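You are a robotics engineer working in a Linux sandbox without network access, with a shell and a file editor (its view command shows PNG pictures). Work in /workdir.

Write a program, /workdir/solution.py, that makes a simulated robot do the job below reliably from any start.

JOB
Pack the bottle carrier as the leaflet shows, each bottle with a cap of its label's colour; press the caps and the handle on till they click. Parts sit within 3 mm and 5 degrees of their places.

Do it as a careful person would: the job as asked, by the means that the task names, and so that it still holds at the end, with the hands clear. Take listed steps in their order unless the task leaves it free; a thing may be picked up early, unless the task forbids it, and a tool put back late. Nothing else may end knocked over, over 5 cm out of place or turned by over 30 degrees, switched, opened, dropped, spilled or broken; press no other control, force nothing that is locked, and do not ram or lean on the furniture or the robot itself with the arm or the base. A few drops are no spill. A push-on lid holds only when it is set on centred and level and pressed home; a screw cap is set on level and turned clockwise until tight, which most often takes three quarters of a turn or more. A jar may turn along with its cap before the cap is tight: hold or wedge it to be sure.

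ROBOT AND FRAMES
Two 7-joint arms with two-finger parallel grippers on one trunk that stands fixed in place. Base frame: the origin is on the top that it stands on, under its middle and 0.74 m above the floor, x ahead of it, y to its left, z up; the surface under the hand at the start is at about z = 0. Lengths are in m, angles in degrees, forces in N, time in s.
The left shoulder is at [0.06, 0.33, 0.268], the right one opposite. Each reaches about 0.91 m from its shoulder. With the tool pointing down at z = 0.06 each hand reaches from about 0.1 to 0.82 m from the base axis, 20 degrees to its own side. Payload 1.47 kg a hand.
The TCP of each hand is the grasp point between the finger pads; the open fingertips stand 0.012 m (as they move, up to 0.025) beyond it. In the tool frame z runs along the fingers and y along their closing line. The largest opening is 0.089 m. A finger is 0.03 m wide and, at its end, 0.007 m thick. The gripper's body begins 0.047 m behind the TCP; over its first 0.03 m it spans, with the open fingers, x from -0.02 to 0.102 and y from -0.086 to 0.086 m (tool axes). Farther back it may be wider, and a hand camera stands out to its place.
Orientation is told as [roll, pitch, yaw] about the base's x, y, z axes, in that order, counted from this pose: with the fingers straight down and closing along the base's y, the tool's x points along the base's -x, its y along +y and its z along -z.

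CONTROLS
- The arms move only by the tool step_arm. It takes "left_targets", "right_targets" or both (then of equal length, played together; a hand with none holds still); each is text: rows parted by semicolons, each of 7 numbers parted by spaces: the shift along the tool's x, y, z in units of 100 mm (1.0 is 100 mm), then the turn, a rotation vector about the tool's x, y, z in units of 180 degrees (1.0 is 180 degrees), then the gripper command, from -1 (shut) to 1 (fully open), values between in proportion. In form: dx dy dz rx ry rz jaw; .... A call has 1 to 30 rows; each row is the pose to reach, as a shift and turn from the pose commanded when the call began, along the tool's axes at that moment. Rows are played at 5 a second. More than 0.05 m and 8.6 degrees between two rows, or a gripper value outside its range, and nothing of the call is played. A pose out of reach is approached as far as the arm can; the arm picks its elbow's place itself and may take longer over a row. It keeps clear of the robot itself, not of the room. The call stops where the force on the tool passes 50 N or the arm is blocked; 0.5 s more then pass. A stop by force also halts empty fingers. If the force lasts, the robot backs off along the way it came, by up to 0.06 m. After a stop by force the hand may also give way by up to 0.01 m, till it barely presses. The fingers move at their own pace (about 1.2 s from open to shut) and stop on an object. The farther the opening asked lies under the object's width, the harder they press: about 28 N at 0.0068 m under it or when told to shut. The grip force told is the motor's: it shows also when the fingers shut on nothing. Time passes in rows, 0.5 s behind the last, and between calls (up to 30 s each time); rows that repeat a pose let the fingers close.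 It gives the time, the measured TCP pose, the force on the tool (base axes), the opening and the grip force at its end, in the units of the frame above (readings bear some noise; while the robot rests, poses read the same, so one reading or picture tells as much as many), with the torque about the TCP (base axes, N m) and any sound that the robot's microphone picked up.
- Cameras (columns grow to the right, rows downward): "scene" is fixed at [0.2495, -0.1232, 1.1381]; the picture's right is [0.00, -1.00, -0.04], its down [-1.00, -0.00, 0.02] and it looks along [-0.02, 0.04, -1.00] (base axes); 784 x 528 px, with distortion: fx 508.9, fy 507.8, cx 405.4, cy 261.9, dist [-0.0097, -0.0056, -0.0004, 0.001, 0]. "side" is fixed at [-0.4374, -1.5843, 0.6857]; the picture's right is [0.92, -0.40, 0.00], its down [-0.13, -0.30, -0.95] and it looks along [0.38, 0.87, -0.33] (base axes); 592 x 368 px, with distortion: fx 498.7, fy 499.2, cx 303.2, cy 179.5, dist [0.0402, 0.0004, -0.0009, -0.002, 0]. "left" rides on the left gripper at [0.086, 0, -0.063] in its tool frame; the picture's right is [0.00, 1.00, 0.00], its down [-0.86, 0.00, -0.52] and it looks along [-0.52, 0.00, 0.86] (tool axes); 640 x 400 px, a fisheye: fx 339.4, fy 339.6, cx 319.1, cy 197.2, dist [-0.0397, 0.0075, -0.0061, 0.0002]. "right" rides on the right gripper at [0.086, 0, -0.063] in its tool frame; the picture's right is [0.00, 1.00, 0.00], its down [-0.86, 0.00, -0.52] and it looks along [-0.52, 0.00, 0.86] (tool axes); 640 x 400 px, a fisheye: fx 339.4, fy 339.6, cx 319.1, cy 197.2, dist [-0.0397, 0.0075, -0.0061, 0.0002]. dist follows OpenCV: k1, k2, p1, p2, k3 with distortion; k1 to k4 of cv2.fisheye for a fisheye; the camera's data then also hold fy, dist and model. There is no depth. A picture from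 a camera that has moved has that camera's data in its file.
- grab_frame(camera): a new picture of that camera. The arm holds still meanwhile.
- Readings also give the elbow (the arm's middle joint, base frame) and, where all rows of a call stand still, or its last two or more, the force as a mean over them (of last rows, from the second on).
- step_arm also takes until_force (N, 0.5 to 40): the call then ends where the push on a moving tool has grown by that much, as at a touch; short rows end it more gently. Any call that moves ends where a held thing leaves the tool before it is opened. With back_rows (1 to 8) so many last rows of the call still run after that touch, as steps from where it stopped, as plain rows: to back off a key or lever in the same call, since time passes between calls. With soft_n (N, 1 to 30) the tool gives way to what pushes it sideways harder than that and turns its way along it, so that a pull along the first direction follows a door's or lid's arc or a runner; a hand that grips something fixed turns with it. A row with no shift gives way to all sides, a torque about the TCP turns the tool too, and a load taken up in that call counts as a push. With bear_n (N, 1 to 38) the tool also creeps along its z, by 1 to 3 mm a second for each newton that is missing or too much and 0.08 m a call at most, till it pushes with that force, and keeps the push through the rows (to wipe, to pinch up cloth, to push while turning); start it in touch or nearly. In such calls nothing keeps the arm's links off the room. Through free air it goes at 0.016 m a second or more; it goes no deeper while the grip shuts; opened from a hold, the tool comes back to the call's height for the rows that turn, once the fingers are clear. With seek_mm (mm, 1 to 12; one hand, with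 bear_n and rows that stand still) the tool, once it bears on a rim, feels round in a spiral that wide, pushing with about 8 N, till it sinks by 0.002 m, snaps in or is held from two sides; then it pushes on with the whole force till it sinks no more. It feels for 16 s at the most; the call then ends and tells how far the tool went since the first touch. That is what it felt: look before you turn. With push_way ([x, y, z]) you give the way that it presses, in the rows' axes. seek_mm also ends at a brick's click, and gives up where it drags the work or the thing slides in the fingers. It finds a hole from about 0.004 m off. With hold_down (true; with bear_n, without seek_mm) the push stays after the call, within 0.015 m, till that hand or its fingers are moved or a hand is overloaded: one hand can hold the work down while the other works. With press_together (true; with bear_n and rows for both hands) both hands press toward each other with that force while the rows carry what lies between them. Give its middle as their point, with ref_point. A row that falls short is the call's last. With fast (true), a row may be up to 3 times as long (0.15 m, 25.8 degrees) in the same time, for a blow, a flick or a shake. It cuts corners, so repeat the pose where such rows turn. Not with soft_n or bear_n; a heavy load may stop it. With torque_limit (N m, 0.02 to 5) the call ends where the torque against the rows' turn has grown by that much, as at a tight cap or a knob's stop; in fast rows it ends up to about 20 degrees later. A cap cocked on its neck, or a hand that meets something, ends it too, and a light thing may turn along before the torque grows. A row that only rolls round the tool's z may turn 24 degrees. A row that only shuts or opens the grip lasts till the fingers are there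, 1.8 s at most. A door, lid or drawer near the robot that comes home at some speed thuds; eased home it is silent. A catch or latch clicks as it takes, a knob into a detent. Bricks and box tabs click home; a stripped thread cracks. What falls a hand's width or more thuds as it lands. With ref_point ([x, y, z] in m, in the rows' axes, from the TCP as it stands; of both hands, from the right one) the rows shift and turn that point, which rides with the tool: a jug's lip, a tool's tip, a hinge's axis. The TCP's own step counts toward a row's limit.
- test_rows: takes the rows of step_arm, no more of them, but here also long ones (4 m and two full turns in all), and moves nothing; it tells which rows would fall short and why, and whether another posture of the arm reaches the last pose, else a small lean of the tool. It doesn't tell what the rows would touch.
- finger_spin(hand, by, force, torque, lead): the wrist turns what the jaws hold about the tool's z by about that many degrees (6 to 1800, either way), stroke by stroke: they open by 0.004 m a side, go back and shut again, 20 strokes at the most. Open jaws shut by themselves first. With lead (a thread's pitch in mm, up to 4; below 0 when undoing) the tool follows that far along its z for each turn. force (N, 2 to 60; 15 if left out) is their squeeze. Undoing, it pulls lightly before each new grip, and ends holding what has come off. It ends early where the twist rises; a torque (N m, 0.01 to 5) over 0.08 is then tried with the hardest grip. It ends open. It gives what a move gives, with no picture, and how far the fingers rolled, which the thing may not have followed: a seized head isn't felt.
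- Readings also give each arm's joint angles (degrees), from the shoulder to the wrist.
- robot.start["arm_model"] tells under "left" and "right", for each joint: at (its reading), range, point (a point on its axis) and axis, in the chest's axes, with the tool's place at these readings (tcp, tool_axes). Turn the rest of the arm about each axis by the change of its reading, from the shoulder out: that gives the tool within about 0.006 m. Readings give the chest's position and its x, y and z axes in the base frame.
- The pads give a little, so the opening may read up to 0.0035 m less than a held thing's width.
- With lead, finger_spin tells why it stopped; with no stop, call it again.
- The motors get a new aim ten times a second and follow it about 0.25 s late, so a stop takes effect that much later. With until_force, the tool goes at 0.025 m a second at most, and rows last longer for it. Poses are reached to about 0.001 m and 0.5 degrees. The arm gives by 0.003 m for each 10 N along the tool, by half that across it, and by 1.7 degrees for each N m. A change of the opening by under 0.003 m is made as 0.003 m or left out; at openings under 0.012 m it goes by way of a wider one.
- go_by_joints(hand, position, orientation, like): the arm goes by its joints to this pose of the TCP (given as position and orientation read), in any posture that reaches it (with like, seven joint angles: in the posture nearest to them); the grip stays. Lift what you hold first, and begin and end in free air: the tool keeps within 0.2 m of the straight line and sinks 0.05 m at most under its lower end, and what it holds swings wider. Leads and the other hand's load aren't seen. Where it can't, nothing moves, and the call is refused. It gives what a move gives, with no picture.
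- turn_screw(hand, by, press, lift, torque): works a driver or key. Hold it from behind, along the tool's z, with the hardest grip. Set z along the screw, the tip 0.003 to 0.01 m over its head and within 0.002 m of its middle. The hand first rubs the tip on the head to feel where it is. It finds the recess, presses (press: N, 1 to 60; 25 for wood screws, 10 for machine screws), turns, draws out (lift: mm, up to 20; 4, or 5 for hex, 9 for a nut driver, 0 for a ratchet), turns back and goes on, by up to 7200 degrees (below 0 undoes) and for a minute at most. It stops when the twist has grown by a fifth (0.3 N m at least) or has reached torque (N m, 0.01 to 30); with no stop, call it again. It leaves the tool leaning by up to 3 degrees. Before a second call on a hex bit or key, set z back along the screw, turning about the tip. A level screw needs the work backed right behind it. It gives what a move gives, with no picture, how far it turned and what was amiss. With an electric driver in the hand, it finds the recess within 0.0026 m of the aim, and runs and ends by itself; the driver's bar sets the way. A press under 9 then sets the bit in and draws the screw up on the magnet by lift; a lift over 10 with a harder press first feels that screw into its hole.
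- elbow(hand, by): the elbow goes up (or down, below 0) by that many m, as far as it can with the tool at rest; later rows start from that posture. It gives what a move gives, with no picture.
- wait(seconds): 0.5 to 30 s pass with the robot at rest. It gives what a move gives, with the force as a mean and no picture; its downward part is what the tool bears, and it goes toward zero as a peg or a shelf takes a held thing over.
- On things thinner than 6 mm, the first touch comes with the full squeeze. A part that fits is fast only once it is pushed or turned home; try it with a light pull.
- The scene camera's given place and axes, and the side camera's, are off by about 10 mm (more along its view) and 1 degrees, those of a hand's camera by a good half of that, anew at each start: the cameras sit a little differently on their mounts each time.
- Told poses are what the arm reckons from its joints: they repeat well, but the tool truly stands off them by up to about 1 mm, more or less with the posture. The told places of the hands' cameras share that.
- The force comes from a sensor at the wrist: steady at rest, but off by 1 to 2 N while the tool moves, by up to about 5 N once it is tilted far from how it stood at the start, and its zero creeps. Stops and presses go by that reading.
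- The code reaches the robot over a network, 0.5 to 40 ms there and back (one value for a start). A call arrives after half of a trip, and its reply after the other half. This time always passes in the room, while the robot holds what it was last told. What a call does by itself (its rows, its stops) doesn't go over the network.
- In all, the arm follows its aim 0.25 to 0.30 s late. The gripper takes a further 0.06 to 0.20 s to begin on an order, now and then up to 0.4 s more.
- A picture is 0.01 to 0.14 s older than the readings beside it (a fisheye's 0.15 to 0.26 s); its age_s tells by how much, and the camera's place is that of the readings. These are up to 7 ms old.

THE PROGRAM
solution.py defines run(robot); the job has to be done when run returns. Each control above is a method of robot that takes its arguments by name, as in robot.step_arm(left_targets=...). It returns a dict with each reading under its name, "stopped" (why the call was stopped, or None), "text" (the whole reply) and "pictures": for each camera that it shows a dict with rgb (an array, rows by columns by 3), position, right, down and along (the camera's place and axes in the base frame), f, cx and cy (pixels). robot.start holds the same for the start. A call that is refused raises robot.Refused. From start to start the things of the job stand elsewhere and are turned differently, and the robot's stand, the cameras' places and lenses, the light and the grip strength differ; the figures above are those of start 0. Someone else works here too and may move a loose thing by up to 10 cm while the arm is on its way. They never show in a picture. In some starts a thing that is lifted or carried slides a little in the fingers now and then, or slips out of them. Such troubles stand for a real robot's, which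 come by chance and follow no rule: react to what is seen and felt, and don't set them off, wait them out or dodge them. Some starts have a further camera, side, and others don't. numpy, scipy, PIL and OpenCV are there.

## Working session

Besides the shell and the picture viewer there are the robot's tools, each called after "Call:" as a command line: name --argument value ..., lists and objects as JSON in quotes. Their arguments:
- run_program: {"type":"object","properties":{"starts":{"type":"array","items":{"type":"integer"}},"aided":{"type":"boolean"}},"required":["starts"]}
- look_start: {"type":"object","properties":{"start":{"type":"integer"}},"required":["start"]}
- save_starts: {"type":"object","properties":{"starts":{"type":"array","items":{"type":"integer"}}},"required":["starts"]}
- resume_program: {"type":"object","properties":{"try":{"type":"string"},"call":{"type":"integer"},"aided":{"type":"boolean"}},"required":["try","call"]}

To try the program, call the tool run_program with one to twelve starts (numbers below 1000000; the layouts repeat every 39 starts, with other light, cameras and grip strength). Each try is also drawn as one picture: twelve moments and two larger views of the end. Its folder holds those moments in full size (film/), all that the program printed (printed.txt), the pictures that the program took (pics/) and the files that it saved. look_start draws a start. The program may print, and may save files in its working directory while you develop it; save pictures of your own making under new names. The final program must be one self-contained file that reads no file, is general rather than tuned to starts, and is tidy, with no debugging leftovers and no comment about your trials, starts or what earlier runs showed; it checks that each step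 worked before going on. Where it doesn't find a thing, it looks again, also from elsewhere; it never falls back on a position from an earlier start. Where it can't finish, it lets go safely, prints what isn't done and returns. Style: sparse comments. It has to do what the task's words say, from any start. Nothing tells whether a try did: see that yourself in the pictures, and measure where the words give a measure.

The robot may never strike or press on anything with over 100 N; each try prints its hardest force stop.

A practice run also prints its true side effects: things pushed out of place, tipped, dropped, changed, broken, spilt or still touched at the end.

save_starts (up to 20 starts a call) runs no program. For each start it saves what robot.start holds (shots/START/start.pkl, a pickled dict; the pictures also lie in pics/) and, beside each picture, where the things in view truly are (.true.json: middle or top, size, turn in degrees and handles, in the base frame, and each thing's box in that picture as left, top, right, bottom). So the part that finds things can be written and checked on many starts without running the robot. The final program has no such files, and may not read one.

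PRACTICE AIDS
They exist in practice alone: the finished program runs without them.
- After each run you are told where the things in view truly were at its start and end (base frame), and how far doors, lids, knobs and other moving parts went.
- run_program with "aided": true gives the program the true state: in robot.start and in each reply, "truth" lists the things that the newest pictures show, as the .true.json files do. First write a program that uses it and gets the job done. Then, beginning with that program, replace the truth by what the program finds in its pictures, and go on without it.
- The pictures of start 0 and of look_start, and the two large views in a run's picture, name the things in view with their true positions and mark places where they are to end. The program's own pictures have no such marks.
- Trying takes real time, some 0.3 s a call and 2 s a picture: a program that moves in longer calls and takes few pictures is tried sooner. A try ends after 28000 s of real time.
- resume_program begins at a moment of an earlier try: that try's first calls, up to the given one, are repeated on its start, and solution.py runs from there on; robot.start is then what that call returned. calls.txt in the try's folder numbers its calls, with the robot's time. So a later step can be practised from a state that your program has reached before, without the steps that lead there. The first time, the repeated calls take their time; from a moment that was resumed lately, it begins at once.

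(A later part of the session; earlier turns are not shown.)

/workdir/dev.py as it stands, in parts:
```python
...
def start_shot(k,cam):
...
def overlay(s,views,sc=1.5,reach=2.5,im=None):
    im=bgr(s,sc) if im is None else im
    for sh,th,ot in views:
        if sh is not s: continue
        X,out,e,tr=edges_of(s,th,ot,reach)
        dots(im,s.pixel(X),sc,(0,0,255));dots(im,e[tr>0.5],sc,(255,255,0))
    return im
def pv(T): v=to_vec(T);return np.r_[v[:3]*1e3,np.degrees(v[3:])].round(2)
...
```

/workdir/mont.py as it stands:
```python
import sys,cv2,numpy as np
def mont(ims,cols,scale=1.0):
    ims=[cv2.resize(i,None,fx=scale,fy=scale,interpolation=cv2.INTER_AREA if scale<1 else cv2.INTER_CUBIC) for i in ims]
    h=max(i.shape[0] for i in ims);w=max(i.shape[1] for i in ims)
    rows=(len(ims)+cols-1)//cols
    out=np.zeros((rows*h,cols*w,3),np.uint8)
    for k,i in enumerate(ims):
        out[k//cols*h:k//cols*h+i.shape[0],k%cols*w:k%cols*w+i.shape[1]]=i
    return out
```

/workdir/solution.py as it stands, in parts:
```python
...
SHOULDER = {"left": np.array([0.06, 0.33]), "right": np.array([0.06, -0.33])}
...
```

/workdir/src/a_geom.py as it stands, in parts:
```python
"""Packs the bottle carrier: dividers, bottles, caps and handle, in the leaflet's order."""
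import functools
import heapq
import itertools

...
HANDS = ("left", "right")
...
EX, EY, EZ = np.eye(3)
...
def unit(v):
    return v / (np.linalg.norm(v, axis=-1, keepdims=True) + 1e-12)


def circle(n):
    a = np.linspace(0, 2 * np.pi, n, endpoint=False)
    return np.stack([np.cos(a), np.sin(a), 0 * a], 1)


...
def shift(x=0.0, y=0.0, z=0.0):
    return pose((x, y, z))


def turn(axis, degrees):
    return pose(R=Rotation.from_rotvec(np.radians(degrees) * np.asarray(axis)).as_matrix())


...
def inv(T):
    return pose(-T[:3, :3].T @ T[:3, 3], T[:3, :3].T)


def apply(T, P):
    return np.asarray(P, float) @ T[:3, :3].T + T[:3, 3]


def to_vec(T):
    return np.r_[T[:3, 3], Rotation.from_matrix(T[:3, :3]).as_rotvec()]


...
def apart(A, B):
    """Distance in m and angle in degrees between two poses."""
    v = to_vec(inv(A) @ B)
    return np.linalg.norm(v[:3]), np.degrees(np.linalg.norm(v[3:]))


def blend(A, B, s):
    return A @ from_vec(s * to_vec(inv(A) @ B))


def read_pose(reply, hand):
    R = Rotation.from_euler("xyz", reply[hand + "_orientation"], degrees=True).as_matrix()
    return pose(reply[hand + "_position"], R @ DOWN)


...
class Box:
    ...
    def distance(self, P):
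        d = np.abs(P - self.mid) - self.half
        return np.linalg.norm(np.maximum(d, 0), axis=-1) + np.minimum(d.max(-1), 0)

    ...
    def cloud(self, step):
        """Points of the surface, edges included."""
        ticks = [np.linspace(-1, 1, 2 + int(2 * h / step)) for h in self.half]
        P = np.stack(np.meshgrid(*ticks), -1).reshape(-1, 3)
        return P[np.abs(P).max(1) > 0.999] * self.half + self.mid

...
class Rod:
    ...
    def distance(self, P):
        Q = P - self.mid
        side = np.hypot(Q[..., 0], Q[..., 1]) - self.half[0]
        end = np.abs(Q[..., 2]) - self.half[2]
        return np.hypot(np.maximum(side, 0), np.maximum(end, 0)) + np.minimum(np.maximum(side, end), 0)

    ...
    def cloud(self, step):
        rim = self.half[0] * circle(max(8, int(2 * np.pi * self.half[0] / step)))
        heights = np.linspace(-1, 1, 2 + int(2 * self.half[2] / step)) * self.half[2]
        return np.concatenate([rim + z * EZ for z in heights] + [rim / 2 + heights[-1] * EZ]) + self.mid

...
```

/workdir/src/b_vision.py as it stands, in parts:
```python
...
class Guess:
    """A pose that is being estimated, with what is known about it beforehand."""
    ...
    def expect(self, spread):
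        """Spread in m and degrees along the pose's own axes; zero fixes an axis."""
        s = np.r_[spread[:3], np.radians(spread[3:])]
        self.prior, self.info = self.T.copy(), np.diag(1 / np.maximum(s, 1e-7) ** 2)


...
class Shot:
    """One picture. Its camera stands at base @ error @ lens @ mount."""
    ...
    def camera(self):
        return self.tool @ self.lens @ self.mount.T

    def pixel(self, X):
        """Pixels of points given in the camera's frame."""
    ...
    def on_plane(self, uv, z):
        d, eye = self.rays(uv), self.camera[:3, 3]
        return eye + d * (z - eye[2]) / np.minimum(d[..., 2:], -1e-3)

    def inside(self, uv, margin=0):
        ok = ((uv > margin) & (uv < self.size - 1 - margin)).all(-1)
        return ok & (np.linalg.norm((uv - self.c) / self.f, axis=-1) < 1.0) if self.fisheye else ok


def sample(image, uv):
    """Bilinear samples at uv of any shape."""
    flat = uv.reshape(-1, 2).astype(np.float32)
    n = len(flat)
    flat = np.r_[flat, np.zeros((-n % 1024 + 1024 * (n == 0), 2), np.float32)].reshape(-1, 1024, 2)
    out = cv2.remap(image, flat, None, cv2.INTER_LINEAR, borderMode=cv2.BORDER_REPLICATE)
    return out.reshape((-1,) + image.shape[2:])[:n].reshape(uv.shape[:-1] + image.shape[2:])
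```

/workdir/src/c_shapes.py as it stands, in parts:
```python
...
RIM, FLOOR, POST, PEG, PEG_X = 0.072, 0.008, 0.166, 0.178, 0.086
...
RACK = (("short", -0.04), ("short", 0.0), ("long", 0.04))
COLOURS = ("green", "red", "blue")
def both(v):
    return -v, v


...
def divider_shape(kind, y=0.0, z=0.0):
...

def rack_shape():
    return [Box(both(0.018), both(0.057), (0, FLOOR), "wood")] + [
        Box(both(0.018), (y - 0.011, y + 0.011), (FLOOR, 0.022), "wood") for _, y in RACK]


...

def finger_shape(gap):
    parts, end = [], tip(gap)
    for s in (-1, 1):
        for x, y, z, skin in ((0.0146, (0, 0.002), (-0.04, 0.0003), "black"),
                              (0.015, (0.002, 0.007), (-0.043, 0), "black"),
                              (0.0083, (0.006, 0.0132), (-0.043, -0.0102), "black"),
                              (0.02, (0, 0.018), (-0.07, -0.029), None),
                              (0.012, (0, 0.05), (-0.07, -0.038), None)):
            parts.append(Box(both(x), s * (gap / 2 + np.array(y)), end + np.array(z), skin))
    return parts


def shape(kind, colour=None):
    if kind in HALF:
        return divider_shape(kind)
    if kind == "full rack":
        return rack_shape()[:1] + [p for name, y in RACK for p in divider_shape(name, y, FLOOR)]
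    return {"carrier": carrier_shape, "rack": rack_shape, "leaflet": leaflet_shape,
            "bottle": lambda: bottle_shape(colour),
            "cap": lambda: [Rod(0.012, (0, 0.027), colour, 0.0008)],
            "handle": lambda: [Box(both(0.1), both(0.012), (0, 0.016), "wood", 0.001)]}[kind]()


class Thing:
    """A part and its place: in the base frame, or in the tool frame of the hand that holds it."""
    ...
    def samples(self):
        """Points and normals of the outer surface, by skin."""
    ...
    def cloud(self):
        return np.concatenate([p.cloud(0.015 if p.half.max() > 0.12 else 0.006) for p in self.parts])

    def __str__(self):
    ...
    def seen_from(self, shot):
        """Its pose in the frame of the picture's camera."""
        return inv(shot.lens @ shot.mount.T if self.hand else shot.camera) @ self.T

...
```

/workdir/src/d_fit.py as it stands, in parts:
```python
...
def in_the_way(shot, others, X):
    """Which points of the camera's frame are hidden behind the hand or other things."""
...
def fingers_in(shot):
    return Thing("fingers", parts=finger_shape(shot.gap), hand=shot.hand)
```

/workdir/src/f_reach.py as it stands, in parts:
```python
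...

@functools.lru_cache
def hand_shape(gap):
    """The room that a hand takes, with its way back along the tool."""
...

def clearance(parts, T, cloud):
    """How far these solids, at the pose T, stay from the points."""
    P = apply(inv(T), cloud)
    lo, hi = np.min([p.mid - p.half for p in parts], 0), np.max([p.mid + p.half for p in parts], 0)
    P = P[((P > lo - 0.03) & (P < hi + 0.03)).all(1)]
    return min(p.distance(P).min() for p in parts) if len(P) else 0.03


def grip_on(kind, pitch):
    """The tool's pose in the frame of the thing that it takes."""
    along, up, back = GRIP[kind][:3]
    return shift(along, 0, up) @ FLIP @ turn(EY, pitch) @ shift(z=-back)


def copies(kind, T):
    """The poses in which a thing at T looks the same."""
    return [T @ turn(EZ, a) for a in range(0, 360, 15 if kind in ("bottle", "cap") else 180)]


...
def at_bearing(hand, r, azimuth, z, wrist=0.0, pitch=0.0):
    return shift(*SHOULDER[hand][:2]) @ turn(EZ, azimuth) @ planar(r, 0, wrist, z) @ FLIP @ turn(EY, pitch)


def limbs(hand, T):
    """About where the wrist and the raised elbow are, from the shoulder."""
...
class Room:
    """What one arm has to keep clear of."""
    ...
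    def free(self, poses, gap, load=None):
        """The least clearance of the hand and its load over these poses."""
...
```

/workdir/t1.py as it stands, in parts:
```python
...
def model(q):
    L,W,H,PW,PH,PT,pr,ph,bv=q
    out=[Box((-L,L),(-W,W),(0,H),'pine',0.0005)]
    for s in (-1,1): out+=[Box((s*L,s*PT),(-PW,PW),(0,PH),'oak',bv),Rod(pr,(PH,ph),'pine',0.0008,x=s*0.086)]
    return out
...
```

```bash
cd /workdir && python - <<'E'
p='src/c_shapes.py';s=open(p).read()
s=s.replace('''def rack_shape():
    return [Box(both(0.018), both(0.057), (0, FLOOR), "wood")] + [
        Box(both(0.018), (y - 0.011, y + 0.011), (FLOOR, 0.022), "wood") for _, y in RACK]
''','''def rack_shape(slots=()):
    parts = [Box(both(0.018), both(0.057), (0, FLOOR), "wood")]
    parts += [Box(both(0.018), (y - 0.011, y + 0.011), (FLOOR, 0.022), "wood") for _, y in RACK]
    return parts + [part for kind, y in slots for part in divider_shape(kind, y, FLOOR)]
''')
s=s.replace('''    if kind == "full rack":
        return rack_shape()[:1] + [p for name, y in RACK for p in divider_shape(name, y, FLOOR)]
    return {"carrier": carrier_shape, "rack": rack_shape, "leaflet": leaflet_shape,''','''    return {"carrier": carrier_shape, "rack": lambda: rack_shape(RACK), "leaflet": leaflet_shape,''')
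s=s.replace('''        return np.concatenate([p.cloud(0.015 if p.half.max() > 0.12 else 0.006) for p in self.parts])
''','''        P = np.concatenate([p.cloud(0.015 if p.half.max() > 0.12 else 0.006) for p in self.parts])
        return P[(np.abs(P[:, :2]) > (0.07, 0.046)).any(1)] if self.kind == "carrier" else P

    def at(self, T):
        """The same thing in another place."""
        other = copy.copy(self)
        other.place = Guess(T, (0,) * 6)
        return other
''')
s=s.replace('''def shape(kind, colour=None):''','''@functools.lru_cache
def shape(kind, colour=None):''')
s=s.replace('''def finger_shape(gap):''','''def finger_shape(gap):''')
open(p,'w').write(s)
p='src/a_geom.py';s=open(p).read()
s=s.replace("import functools\n","import copy\nimport functools\n")
open(p,'w').write(s)
E
cat > src/e_find.py <<'E'


# ---------------------------------------------------------------- finding things

LEAN = turn(EX, 60)
SEARCH = {  # kind: grid in m, turn that brings it back to itself, step of turn, height of its colour
    "leaflet": (0.025, 360, 10, 0.0), "carrier": (0.014, 180, 12, 0.04), "rack": (0.01, 360, 12, 0.04),
    "handle": (0.008, 180, 6, 0.012), "bottle": (0.005, 0, 0, 0.068), "cap": (0.005, 0, 0, 0.017)}
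AGAINST = {"wood": {"table": 1}, "green": {"table": 0.4}, "red": {"table": 1}, "blue": {"table": 1},
           "paper": {"table": 1, "wood": 1}, "ink": {"table": 1, "paper": 0.5}, "black": {"table": 1}}


def agreement(shot, thing, poses):
    """For each pose, how well the picture has the thing's colours there: from -1 to 1."""
    lens = inv(shot.lens @ shot.mount.T if thing.hand else shot.camera)
    C, scores = (lens @ poses).astype(np.float32), []
    for skin, (P, N) in thing.samples.items():
        evidence = shot.looks[skin] - sum(k * shot.looks[other] for other, k in AGAINST[skin].items())
        parts = []
        for chunk in np.array_split(C, 1 + len(C) * len(P) // 300000):
            back = chunk[:, :3, :3].transpose(0, 2, 1)
            X = P @ back + chunk[:, None, :3, 3]
            weight = np.maximum(-((N @ back) * unit(X)).sum(-1), 0)
            uv = shot.pixel(X)
            value = sample(evidence, uv) * (shot.inside(uv) & (X[..., 2] > 0))
            parts.append((weight * value).sum(1) / (weight.sum(1) + 1e-12))
        scores.append(np.concatenate(parts))
    return np.mean(scores, 0)


def sight_of(shot, thing, others):
    """The share of a thing that should be in plain view, and how much of that shows bare table."""
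    C = thing.seen_from(shot)
    P, N = np.concatenate(list(thing.samples.values()), 1)
    X = apply(C, P)
    area, uv = np.maximum(-(N @ C[:3, :3].T * unit(X)).sum(1), 0), shot.pixel(X)
    seen = shot.inside(uv) & (X[:, 2] > 0) & (area > 0)
    seen[seen] = ~in_the_way(shot, [o for o in others if o is not thing], X[seen])
    bare = area[seen] @ sample(shot.looks["table"], uv[seen]) / (area[seen].sum() + 1e-12)
    return area[seen].sum() / (area.sum() + 1e-12), bare


def on_table(spots, rest):
    """Poses for rows of x, y and yaw."""
    T = np.tile(np.eye(4), (len(spots), 1, 1))
    c, s = np.cos(np.radians(spots[:, 2])), np.sin(np.radians(spots[:, 2]))
    T[:, 0, 0], T[:, 0, 1], T[:, 1, 0], T[:, 1, 1], T[:, :2, 3] = c, -s, s, c, spots[:, :2]
    return T @ rest


def best_spots(shot, thing, seeds, rest, count):
    """The poses near the seeds that suit the picture best, each with its agreement."""
    grid, period, step, _ = SEARCH[thing.kind]
    cells = np.unique(np.round(seeds[:, :2] / grid), axis=0) * grid
    if not len(cells):
        return []
    yaws = np.arange(0, period, step) if period else np.zeros(1)
    spots = np.c_[np.repeat(cells, len(yaws), 0), np.tile(yaws, len(cells))]
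    score, picked = agreement(shot, thing, on_table(spots, rest)), []
    while len(picked) < count and score.max() > 0.15:
        picked.append(spots[score.argmax()])
        turned = np.abs((spots[:, 2] - picked[-1][2] + period / 2) % max(period, 1) - period / 2)
        score[(np.linalg.norm(spots[:, :2] - picked[-1][:2], axis=1) < 4 * grid) & (turned <= 3 * step)] = -1
    if not picked:
        return []
    spots, around = np.array(picked), np.array(list(itertools.product((0, -1, 1), repeat=3)))
    for size in (0.6, 0.4, 0.3, 0.15):
        trial = spots[:, None] + around * (grid, grid, step) * size
        score = agreement(shot, thing, on_table(trial.reshape(-1, 3), rest)).reshape(len(spots), -1)
        spots = trial[np.arange(len(spots)), score.argmax(1)]
    return sorted(zip(score.max(1), on_table(spots, rest)), key=lambda found: -found[0])


def table_in(shot):
    """A test for whether spots lie on the part of the table that the picture shows."""
    top = cv2.morphologyEx((shot.looks["table"] > 0.7).astype(np.uint8), cv2.MORPH_OPEN, np.ones((7, 7)))
    v, u = np.nonzero(top[::4, ::4])
    P = shot.on_plane(4.0 * np.c_[u, v], 0.0)[:, :2]
    P = P[np.hypot(*P.T) < 1.3]
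    if len(P) < 20:
        return lambda Q: np.zeros(len(Q), bool)
    hull = cv2.convexHull(np.float32(P))[:, 0]
    out = unit(np.roll(hull, -1, 0) - hull)[:, ::-1] * (1, -1)
    return lambda Q: (Q[:, :2] @ out.T < (hull * out).sum(1)).all(1) & (np.hypot(Q[:, 0], Q[:, 1]) < 1.1)


def resting(thing, side=0.01, degrees=5.0, up=0.0, lean=0.0):
    """Lets a fit move a thing over the table, and no more than is given off it."""
    level = np.kron(np.eye(2), thing.T[:3, :3])
    thing.place.expect((side, side, up, lean, lean, degrees))
    thing.place.info = level.T @ thing.place.info @ level
    return thing.place


def settle(shot, thing, others):
    """Fits a thing that rests on the table and tells whether the picture bears it out."""
    size = shot.f[0] * SEARCH[thing.kind][0] / np.linalg.norm(thing.seen_from(shot)[:3, 3])
    reaches = (int(np.clip(size, 5, 14)), 4, 2)
    share, length = fit([(shot, thing, others)], [resting(thing)], reaches)[0]
    seen = sight_of(shot, thing, others)[0]
    thing.merit = share * agreement(shot, thing, thing.T[None])[0]
    return share > 0.4 and length > 12 and seen > (0.3 if length > 150 else 0.6) and thing.merit > 0.25 * seen


def overlaps(thing, others):
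    P = apply(thing.T, thing.cloud[::3])
    return any(clearance(o.parts, o.T, P) < -0.004 for o in others if not o.hand)


def clearance(parts, T, cloud):
    """How far these solids, at the pose T, stay from the points."""
    P = apply(inv(T), cloud)
    lo, hi = np.min([p.mid - p.half for p in parts], 0), np.max([p.mid + p.half for p in parts], 0)
    P = P[((P > lo - 0.03) & (P < hi + 0.03)).all(1)]
    return min(p.distance(P).min() for p in parts) if len(P) else 0.03


def find(shot, model, others, where, most=1):
    """Things like the model in a picture. where tells which spots of the table count; others are known things."""
    grid, _, _, height = SEARCH[model.kind]
    v, u = np.nonzero(shot.looks["table" if model.kind == "leaflet" else model.colour or "wood"][::2, ::2] > 0.6)
    uv = 2.0 * np.c_[u, v]
    seeds = shot.on_plane(uv[shot.inside(uv)], height)
    seeds = seeds[np.unique(np.round(seeds[:, :2] / grid * 2), axis=0, return_index=True)[1]]
    seeds = seeds[where(seeds)]
    seeds = seeds[~in_the_way(shot, others, 9 * apply(inv(shot.camera), seeds))]
    if model.kind == "bottle":
        seeds = (seeds[:, None] + 0.014 * np.r_[circle(6), [0 * EZ]]).reshape(-1, 3)
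    found = []
    for score, T in best_spots(shot, model, seeds, LEAN if model.kind == "leaflet" else np.eye(4), 3 + 2 * most):
        if score < 0.25 or len(found) == most:
            break
        thing = model.at(T)
        if not overlaps(thing, others + found) and settle(shot, thing, others + found):
            found.append(thing)
    return found
E
python - <<'E'
p='/workdir/src/f_reach.py';s=open(p).read()
a=s.index('def clearance(');b=s.index('def grip_on')
open(p,'w').write(s[:a]+s[b:])
E
cat > t18.py <<'E'
from dev import *
def fingers_fit(s):
    F=fingers_in(s);best=None
    for off in [(0,0,0)]+list(0.007*circle(6)):
        s.mount.T=shift(*off);share,n=fit([(s,F,[])],[s.mount],(20,10,5,2.5))[0]
        if best is None or share>best[0]: best=(share,s.mount.T,off)
        if share>0.7: break
    s.mount.T=best[1];return best
o=[]
for k in range(39):
    for h in HANDS:
        s=start_shot(k,h);t=time.time();b=fingers_fit(s);print(k,h,round(b[0],2),pv(b[1]),np.array(b[2])*1e3,round(time.time()-t,2))
        o.append((b[0],overlay(s,[(s,fingers_in(s),[])],1)[200:]))
o.sort(key=lambda x:x[0])
cv2.imwrite('v/a.png',mont([i for _,i in o[:12]],3))
E
OMP_NUM_THREADS=1 python t18.py | sort -k3,3n | awk 'NR<14 || NR%8==0'
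```

```text
14 left 0.31 [ 3.42 -4.57  4.62  0.14  0.11 -0.24] [ 3.5  -6.06  0.  ] 0.21
10 right 0.74 [-3.12  5.02 16.07  0.14 -0.23  0.34] [-7.  0.  0.] 0.16
0 right 0.81 [-3.14  1.39  1.08 -0.03 -0.25 -0.17] [0. 0. 0.] 0.03
20 right 0.81 [ 6.36  5.71  0.64 -0.02  0.4   0.42] [0. 0. 0.] 0.03
37 right 0.82 [-3.07  1.1  -4.24 -0.09  0.05 -0.32] [0. 0. 0.] 0.03
14 right 0.83 [ 2.5   3.59 16.62 -0.1  -0.02 -0.43] [0. 0. 0.] 0.04
17 left 0.83 [4.2  0.57 0.26 0.04 0.14 0.16] [0. 0. 0.] 0.04
2 right 0.84 [-2.5  -2.56 -4.66 -0.12 -0.15  0.2 ] [0. 0. 0.] 0.03
24 left 0.84 [-4.42 -7.19 17.9   0.37 -0.42 -0.11] [ 3.5  -6.06  0.  ] 0.21
26 right 0.84 [-1.55  2.35 10.75 -0.2   0.23 -0.17] [0. 0. 0.] 0.03
22 right 0.85 [ 1.16  0.92  5.58  0.03 -0.12 -0.27] [0. 0. 0.] 0.03
5 left 0.85 [-0.05 -2.55 15.74  0.16 -0.12 -0.39] [7. 0. 0.] 0.06
17 right 0.86 [  0.8    6.49 -12.22  -0.5    0.13   0.47] [0. 0. 0.] 0.03
7 left 0.86 [-3.83 -3.23  4.55 -0.06 -0.13  0.02] [0. 0. 0.] 0.03
10 left 0.89 [-2.54 -1.35 -1.7  -0.26 -0.12 -0.26] [0. 0. 0.] 0.03
11 right 0.9 [-2.59  4.19 -5.72 -0.25  0.24 -0.38] [0. 0. 0.] 0.03
29 right 0.91 [ 6.16  1.23 11.97  0.33 -0.03 -0.28] [0. 0. 0.] 0.03
1 left 0.92 [-0.34  0.62  4.21 -0.12  0.36  0.17] [0. 0. 0.] 0.03
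26 left 0.93 [ 4.75  3.08  9.16 -0.42 -0.14 -0.36] [0. 0. 0.] 0.03
32 left 0.94 [ 9.26  0.99 -3.07 -0.43 -0.12 -0.69] [7. 0. 0.] 0.06
15 right 0.96 [ 0.65 -2.78  5.13 -0.04  0.06  0.17] [0. 0. 0.] 0.03
```

View /workdir/v/a.png

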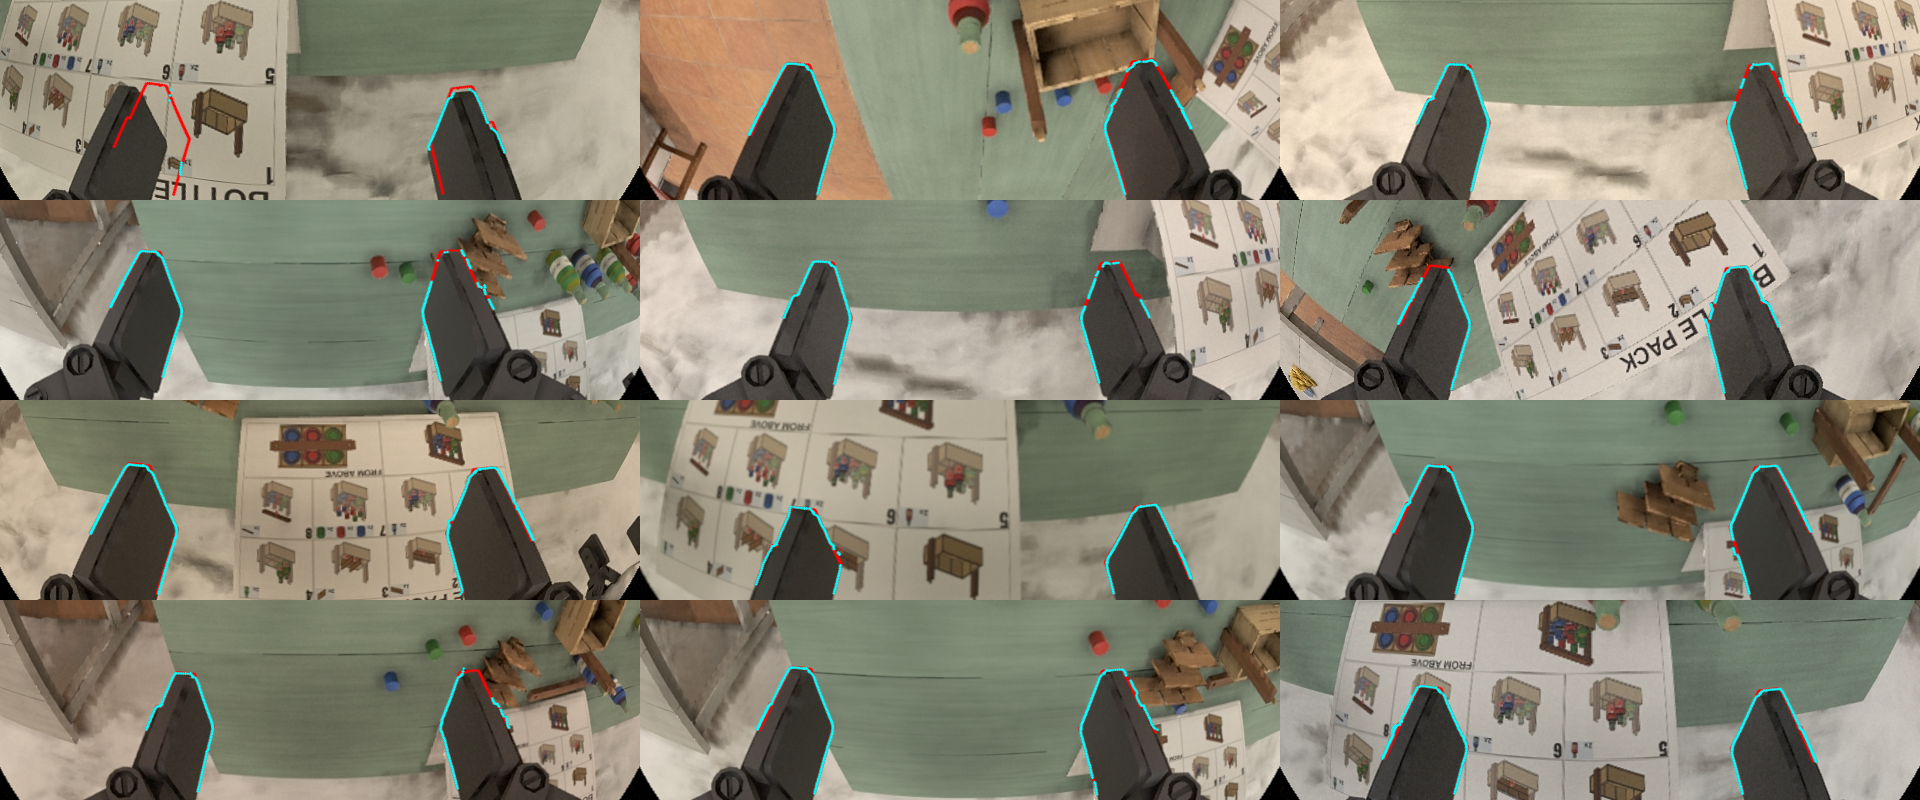

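```bash
cd /workdir && cat > src/g_arm.py <<'E'


# ---------------------------------------------------------------- moving an arm

class Trouble(Exception):
    """A step did not go as planned."""


def steps_between(A, B):
    far, turned = apart(A, B)
    return int(max(1, np.ceil(far / 0.04), np.ceil(turned / 7.5)))


class Arm:
    def __init__(self, robot, hand):
        self.robot, self.hand, self.reply = robot, hand, robot.start
        self.aim, self.opening = self.pose, self.gap
        self.mount = Guess(np.eye(4), (0.004, 0.004, 0.009, 0.5, 0.5, 0.5))
        self.load = None
        self.way_out = None
        self.parked = False
        self.snaps = 0
        self.wrist_sense = np.sign(robot.start["arm_model"][hand]["axis"][6][2])

    @property
    def pose(self):
        return read_pose(self.reply, self.hand)

    @property
    def gap(self):
        return self.reply[self.hand + "_finger_gap"]

    @property
    def wrench(self):
        return np.r_[self.reply[self.hand + "_wrist_force"], self.reply[self.hand + "_wrist_torque"]]

    @property
    def bearing(self):
        """Where the tool is aimed, with the wrist's turn counted on the side that its joint is on."""
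        b = bearing(self.hand, self.aim)
        joint = self.wrist_sense * self.reply[self.hand + "_joint angles"][6]
        b[3] += 360 * np.round((joint - b[3]) / 360)
        return b

    def call(self, control, **arguments):
        try:
            return getattr(self.robot, control)(**arguments)
        except self.robot.Refused as refusal:
            raise Trouble(f"{control} was refused: {refusal}")

    def rows(self, path):
        jaw = np.clip(self.opening / 0.0444 - 1, -1, 1)
        moves = [to_vec(inv(self.aim) @ T) for T in path]
        text = "; ".join(" ".join(f"{x:.5f}" for x in (*v[:3] * 10, *v[3:] / np.pi, jaw)) for v in moves)
        return {self.hand + "_targets": text}

    def play(self, path, **options):
        """Runs along the poses; tells whether a touch ended it."""
        self.parked = False
        for first in range(0, len(path), 30):
            part = path[first:first + 30]
            self.reply = self.call("step_arm", **self.rows(part), **options)
            self.snaps += len(re.findall(r"heard:.*(?:snap|click)", self.reply["text"]))
            stopped = self.reply["stopped"]
            if stopped and "row's line" in stopped:
                ends = [self.aim] + part
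                line = [blend(A, B, s) for A, B in zip(ends, ends[1:]) for s in np.linspace(0, 1, 81)]
                self.aim = min(line, key=lambda T, p=self.pose[:3, 3]: np.linalg.norm(T[:3, 3] - p))
                return True
            if stopped:
                self.aim = self.pose
                raise Trouble(f"the {self.hand} arm stopped: {stopped}")
            self.aim = part[-1]
        return False

    def line(self, T, **options):
        n = steps_between(self.aim, T)
        return self.play([blend(self.aim, T, (i + 1) / n) for i in range(n)], **options)

    def arrive(self):
        """In free air the hand has to be where it is aimed."""
        wanted = self.aim
        for _ in range(2):
            far, turned = apart(self.pose, wanted)
            if far < 0.003 and turned < 1.5:
                return
            self.aim = self.pose
            self.line(wanted)
        if apart(self.pose, wanted)[0] > 0.003 or apart(self.pose, wanted)[1] > 1.5:
            self.aim = self.pose
            raise Trouble(f"the {self.hand} hand fell short")

    def move(self, T):
        self.line(T)
        self.arrive()

    def feel(self, T, force):
        """Turns to T where it is, then goes there gently; tells whether it touched on the way."""
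        turned = pose(self.aim[:3, 3], T[:3, :3])
        if apart(self.aim, turned)[1] > 0.3:
            self.line(turned)
        self.aim = turned
        return self.line(T, until_force=force)

    def lower(self, T):
        if self.feel(T, 6):
            raise Trouble(f"the {self.hand} hand met something on its way down")
        self.arrive()

    def grip(self, opening):
        self.opening = opening
        self.play([self.aim])

    def look(self):
        picture = self.call("grab_frame", camera=self.hand)["pictures"][self.hand]
        return Shot(picture, self.mount, self.hand, self.pose, self.gap)

    def holds(self, kind):
        return abs(self.gap - GRIP[kind][3] + 0.001) < 0.003

    def can_play(self, path):
        keep = np.unique(np.linspace(len(path) - 1, 0, min(len(path), 30)).round().astype(int))
        return "fall short" not in self.call("test_rows", **self.rows([path[i] for i in keep]))["text"]

    def route(self, T, room, start=None):
        """Poses that lead round the shoulder to T, clear of everything; None if there is no such way."""
        a, b = self.bearing if start is None else bearing(self.hand, start), bearing(self.hand, T)
        plans = [[a, b]] if min(a[0], b[0]) > 0.26 or np.abs(a - b)[[1, 3]].max() < 15 else []
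        for far, high in ((0.7, 0), (0.5, 0), (0.6, 0.33), (0.4, 0), (0.45, 0.4), (0.3, 0), (0.3, 0.42)):
            via = [np.r_[np.clip(p[0], 0.28, far), p[1], max(a[2], b[2], high), p[3:]] for p in (a, b)]
            plans.append([a, *via, b])
        load = self.load.at(self.load.T) if self.load else None
        ends = [room.free([at_bearing(self.hand, *p)], self.gap, load) for p in (a, b)]
        for knots in plans:
            path = []
            for p, q in zip(knots, knots[1:]):
                d = np.abs(q - p)
                length = np.linalg.norm([d[0], np.radians(d[1]) * max(p[0], q[0]), d[2]])
                n = int(np.ceil(max(length / 0.04, np.hypot((q - p)[[1, 3]].sum(), d[4]) / 7.5, d[3] / 12)))
                path += [at_bearing(self.hand, *(p + (q - p) * (i + 1) / n)) for i in range(n)]
            path = path[:-1] + [T]
            spans = [np.linalg.norm(limbs(self.hand, P)[0]) for P in path]
            if max(spans) <= max(0.643, spans[0]) and room.free(path, self.gap, load) >= min(0.015, 0.8 * min(ends)):
                return path
        return None

    def travel(self, T, room):
        path = self.route(T, room)
        if path is None:
            raise Trouble(f"the {self.hand} hand has no clear way")
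        self.play(path)
        self.arrive()
        self.raise_elbow()

    def raise_elbow(self):
        best = SHOULDER[self.hand] + limbs(self.hand, self.aim)[1]
        if np.linalg.norm(self.reply[self.hand + "_elbow"] - best) > 0.1 and best[2] > self.reply[self.hand + "_elbow"][2]:
            self.reply = self.call("elbow", hand=self.hand, by=float(best[2] - self.reply[self.hand + "_elbow"][2]))

    def back_out(self):
        """Leaves the work by the way it came."""
        if self.way_out is not None:
            rise = self.way_out[2, 3] - self.aim[2, 3]
            way, self.way_out = self.way_out[:3, 3] - self.way_in[:3, 3], None
            if rise > 0:
                self.move(shift(*way * rise / way[2]) @ self.aim)
E
cat > src/h_world.py <<'E'


# ---------------------------------------------------------------- what is where

class World:
    def __init__(self):
        self.things = []
        self.packed = []
        self.slots = list(RACK)
        self.due = {("leaflet", None): 1, ("carrier", None): 1, ("rack", None): 1,
                    **{(kind, colour): 2 for kind in ("bottle", "cap") for colour in COLOURS}, ("handle", None): 1}

    def all(self, kind, colour=None):
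        return [t for t in self.things if (t.kind, t.colour) == (kind, colour)]

    def one(self, kind):
        if not self.all(kind):
            raise Trouble(f"the {kind} is not to be seen")
        return self.all(kind)[0]

    def model(self, kind, colour):
        return Thing(kind, colour, parts=rack_shape(self.slots) if kind == "rack" else None)

    def contents(self):
        """What has been packed, where the carrier now stands."""
        return [t.at(carrier.T @ t.T) for carrier in self.all("carrier") for t in self.packed]

    def dividers(self):
        return [Thing(kind, T=rack.T @ shift(0, y, FLOOR)) for rack in self.all("rack") for kind, y in self.slots]

    def around(self, shot, load=None, but=None):
        """Everything that may hide a thing in this picture."""
        hand = [fingers_in(shot)] + ([load] if load else []) if shot.hand else []
        return hand + [t for t in self.things + self.contents() if t is not but]

    def room(self, hand, but=None):
        things = [t for t in self.things if t.kind != "rack"] + self.contents() + self.dividers()
        things += [Thing("rack", T=rack.T, parts=rack_shape()) for rack in self.all("rack")]
        things = [t for t in things if not but or t.kind != but.kind or apart(t.T, but.T)[0] > 0.015]
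        walls = [leaflet.T @ inv(LEAN) @ shift(y=0.22) for leaflet in self.all("leaflet")]
        return Room(hand, things, walls[0] if walls else shift(y=9))

    def follow(self, shot, thing, load=None):
        """Brings a known thing's place up to date; tells whether it is there."""
        others = [t for t in self.around(shot, load, thing) if t.hand or not overlaps(t, [thing]) or t in self.things]
        trial = thing.at(thing.T)
        if not settle(shot, trial, others) or (thing.colour and trial.merit < 0.35):
            near = thing.cloud[:, :2].max() + 0.045
            found = find(shot, thing, [t for t in others if t.hand or t in self.things],
                         lambda P: np.linalg.norm(P[:, :2] - thing.T[:2, 3], axis=1) < near)
            if not found:
                return False
            trial = found[0]
        self.put(thing, trial.T)
        return True

    @staticmethod
    def put(thing, T):
        if thing.kind == "carrier":
            T = min(copies("carrier", T), key=lambda C: apart(C, thing.T)[1])
        thing.place.T = T

    def see(self, shot, load=None):
        """Follows the things in plain view, forgets those that are gone, and looks for those that are missing."""
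        eye, confirmed = shot.camera[:3, 3], []
        for thing in list(self.things):
            seen, bare = sight_of(shot, thing, self.around(shot, load, thing))
            if thing.kind == "leaflet" or not shot.hand or seen < 0.35 or np.linalg.norm(thing.T[:3, 3] - eye) > 0.6:
                continue
            if self.follow(shot, thing, load):
                confirmed.append(thing)
            elif bare > 0.65 and seen > 0.6:
                self.forget(thing)
        table = table_in(shot)
        for (kind, colour), due in self.due.items():
            missing = due - len(self.all(kind, colour))
            if missing > 0:
                reach = 0.62 if shot.hand and kind != "leaflet" else 9
                for thing in find(shot, self.model(kind, colour), self.around(shot, load),
                                  lambda P: table(P) & (np.linalg.norm(P - eye, axis=1) < reach), missing):
                    confirmed.append(self.add(thing))
        return confirmed

    def add(self, thing):
        if thing.kind == "carrier" and self.packed:
            T, thing = thing.T, self.last_carrier
            self.put(thing, T)
        self.things.append(thing)
        return thing

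    def forget(self, thing):
        if thing in self.things:
            self.things.remove(thing)
        if thing.kind == "carrier":
            self.last_carrier = thing
E
sed -i 's/^import itertools$/import itertools\nimport re/' src/a_geom.py; grep -h "stopped\|row's line" runs/012*/printed.txt | head -3; python - <<'E'
import pickle,glob
seen=set()
for f in glob.glob('/workdir/runs/*/log.pkl'):
    for n,k,r in pickle.load(open(f,'rb')):
        if r.get('stopped') and r['stopped'][:30] not in seen: seen.add(r['stopped'][:30]);print(r['stopped'])
        if 'heard' in r['text'] and 'h' not in seen: seen.add('h');print(r['text'],r.keys())
E
```

```text
stopped in row 6 (right hand): the force on the tool changed by as much as was asked; the commanded pose now lies on the row's line, as far along as the tool got
stopped in row 2 (right hand): the force on the tool changed by as much as was asked; the commanded pose now lies on the row's line, as far along as the tool got
stopped in row 3 (right hand): the force on the tool changed by as much as was asked; the commanded pose now lies on the row's line, as far along as the tool got
time: 29.6
left_position: [0.2508, 0.5995, 0.3606]
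left_orientation: [0.0, 0.0, 0.0]
left_wrist_force: [0.1, 0.0, -0.2]
left_wrist_torque: [-0.01, 0.02, 0.0]
left_finger_gap: 0.0887
left_finger_force: 0.1
left_joint angles: [59.9, -83.1, -37.7, 113.7, -55.0, 132.2, -169.2]
left_elbow: [-0.0558, 0.594, 0.3441]
right_position: [0.4039, 0.0343, 0.1367]
right_orientation: [-0.2, 0.1, -140.0]
right_wrist_force: [-2.3, -1.9, 14.5]
right_wrist_torque: [-0.15, 0.15, 0.01]
right_finger_gap: 0.024
right_finger_force: 28.0
right_joint angles: [-76.0, -24.0, 117.7, 116.8, 26.5, 54.4, -12.2]
right_elbow: [0.071, -0.1821, 0.5259]
right joints allow a turn about the tool's z of: [210.0, -170.0]
chest position: [-0.0001, -0.0001, 0.2679]
chest axes: [[1.0, 0.0, 0.0002], [0.0, 1.0, 0.0], [-0.0002, 0.0, 1.0]]
heard: snap dict_keys(['stopped', 'text', 'time', 'left_position', 'left_orientation', 'left_wrist_force', 'left_wrist_torque', 'left_finger_gap', 'left_finger_force', 'left_joint angles', 'left_elbow', 'right_position', 'right_orientation', 'right_wrist_force', 'right_wrist_torque', 'right_finger_gap', 'right_finger_force', 'right_joint angles', 'right_elbow', "right joints allow a turn about the tool's z of", 'chest position', 'chest axes', 'heard', 'pictures'])
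stopped in row 4 (right hand): the force on the tool changed by as much as was asked; the commanded pose now lies on the row's line, as far along as the tool got
stopped in row 5 (right hand): the held thing left the tool; the commanded pose is now the measured one
```

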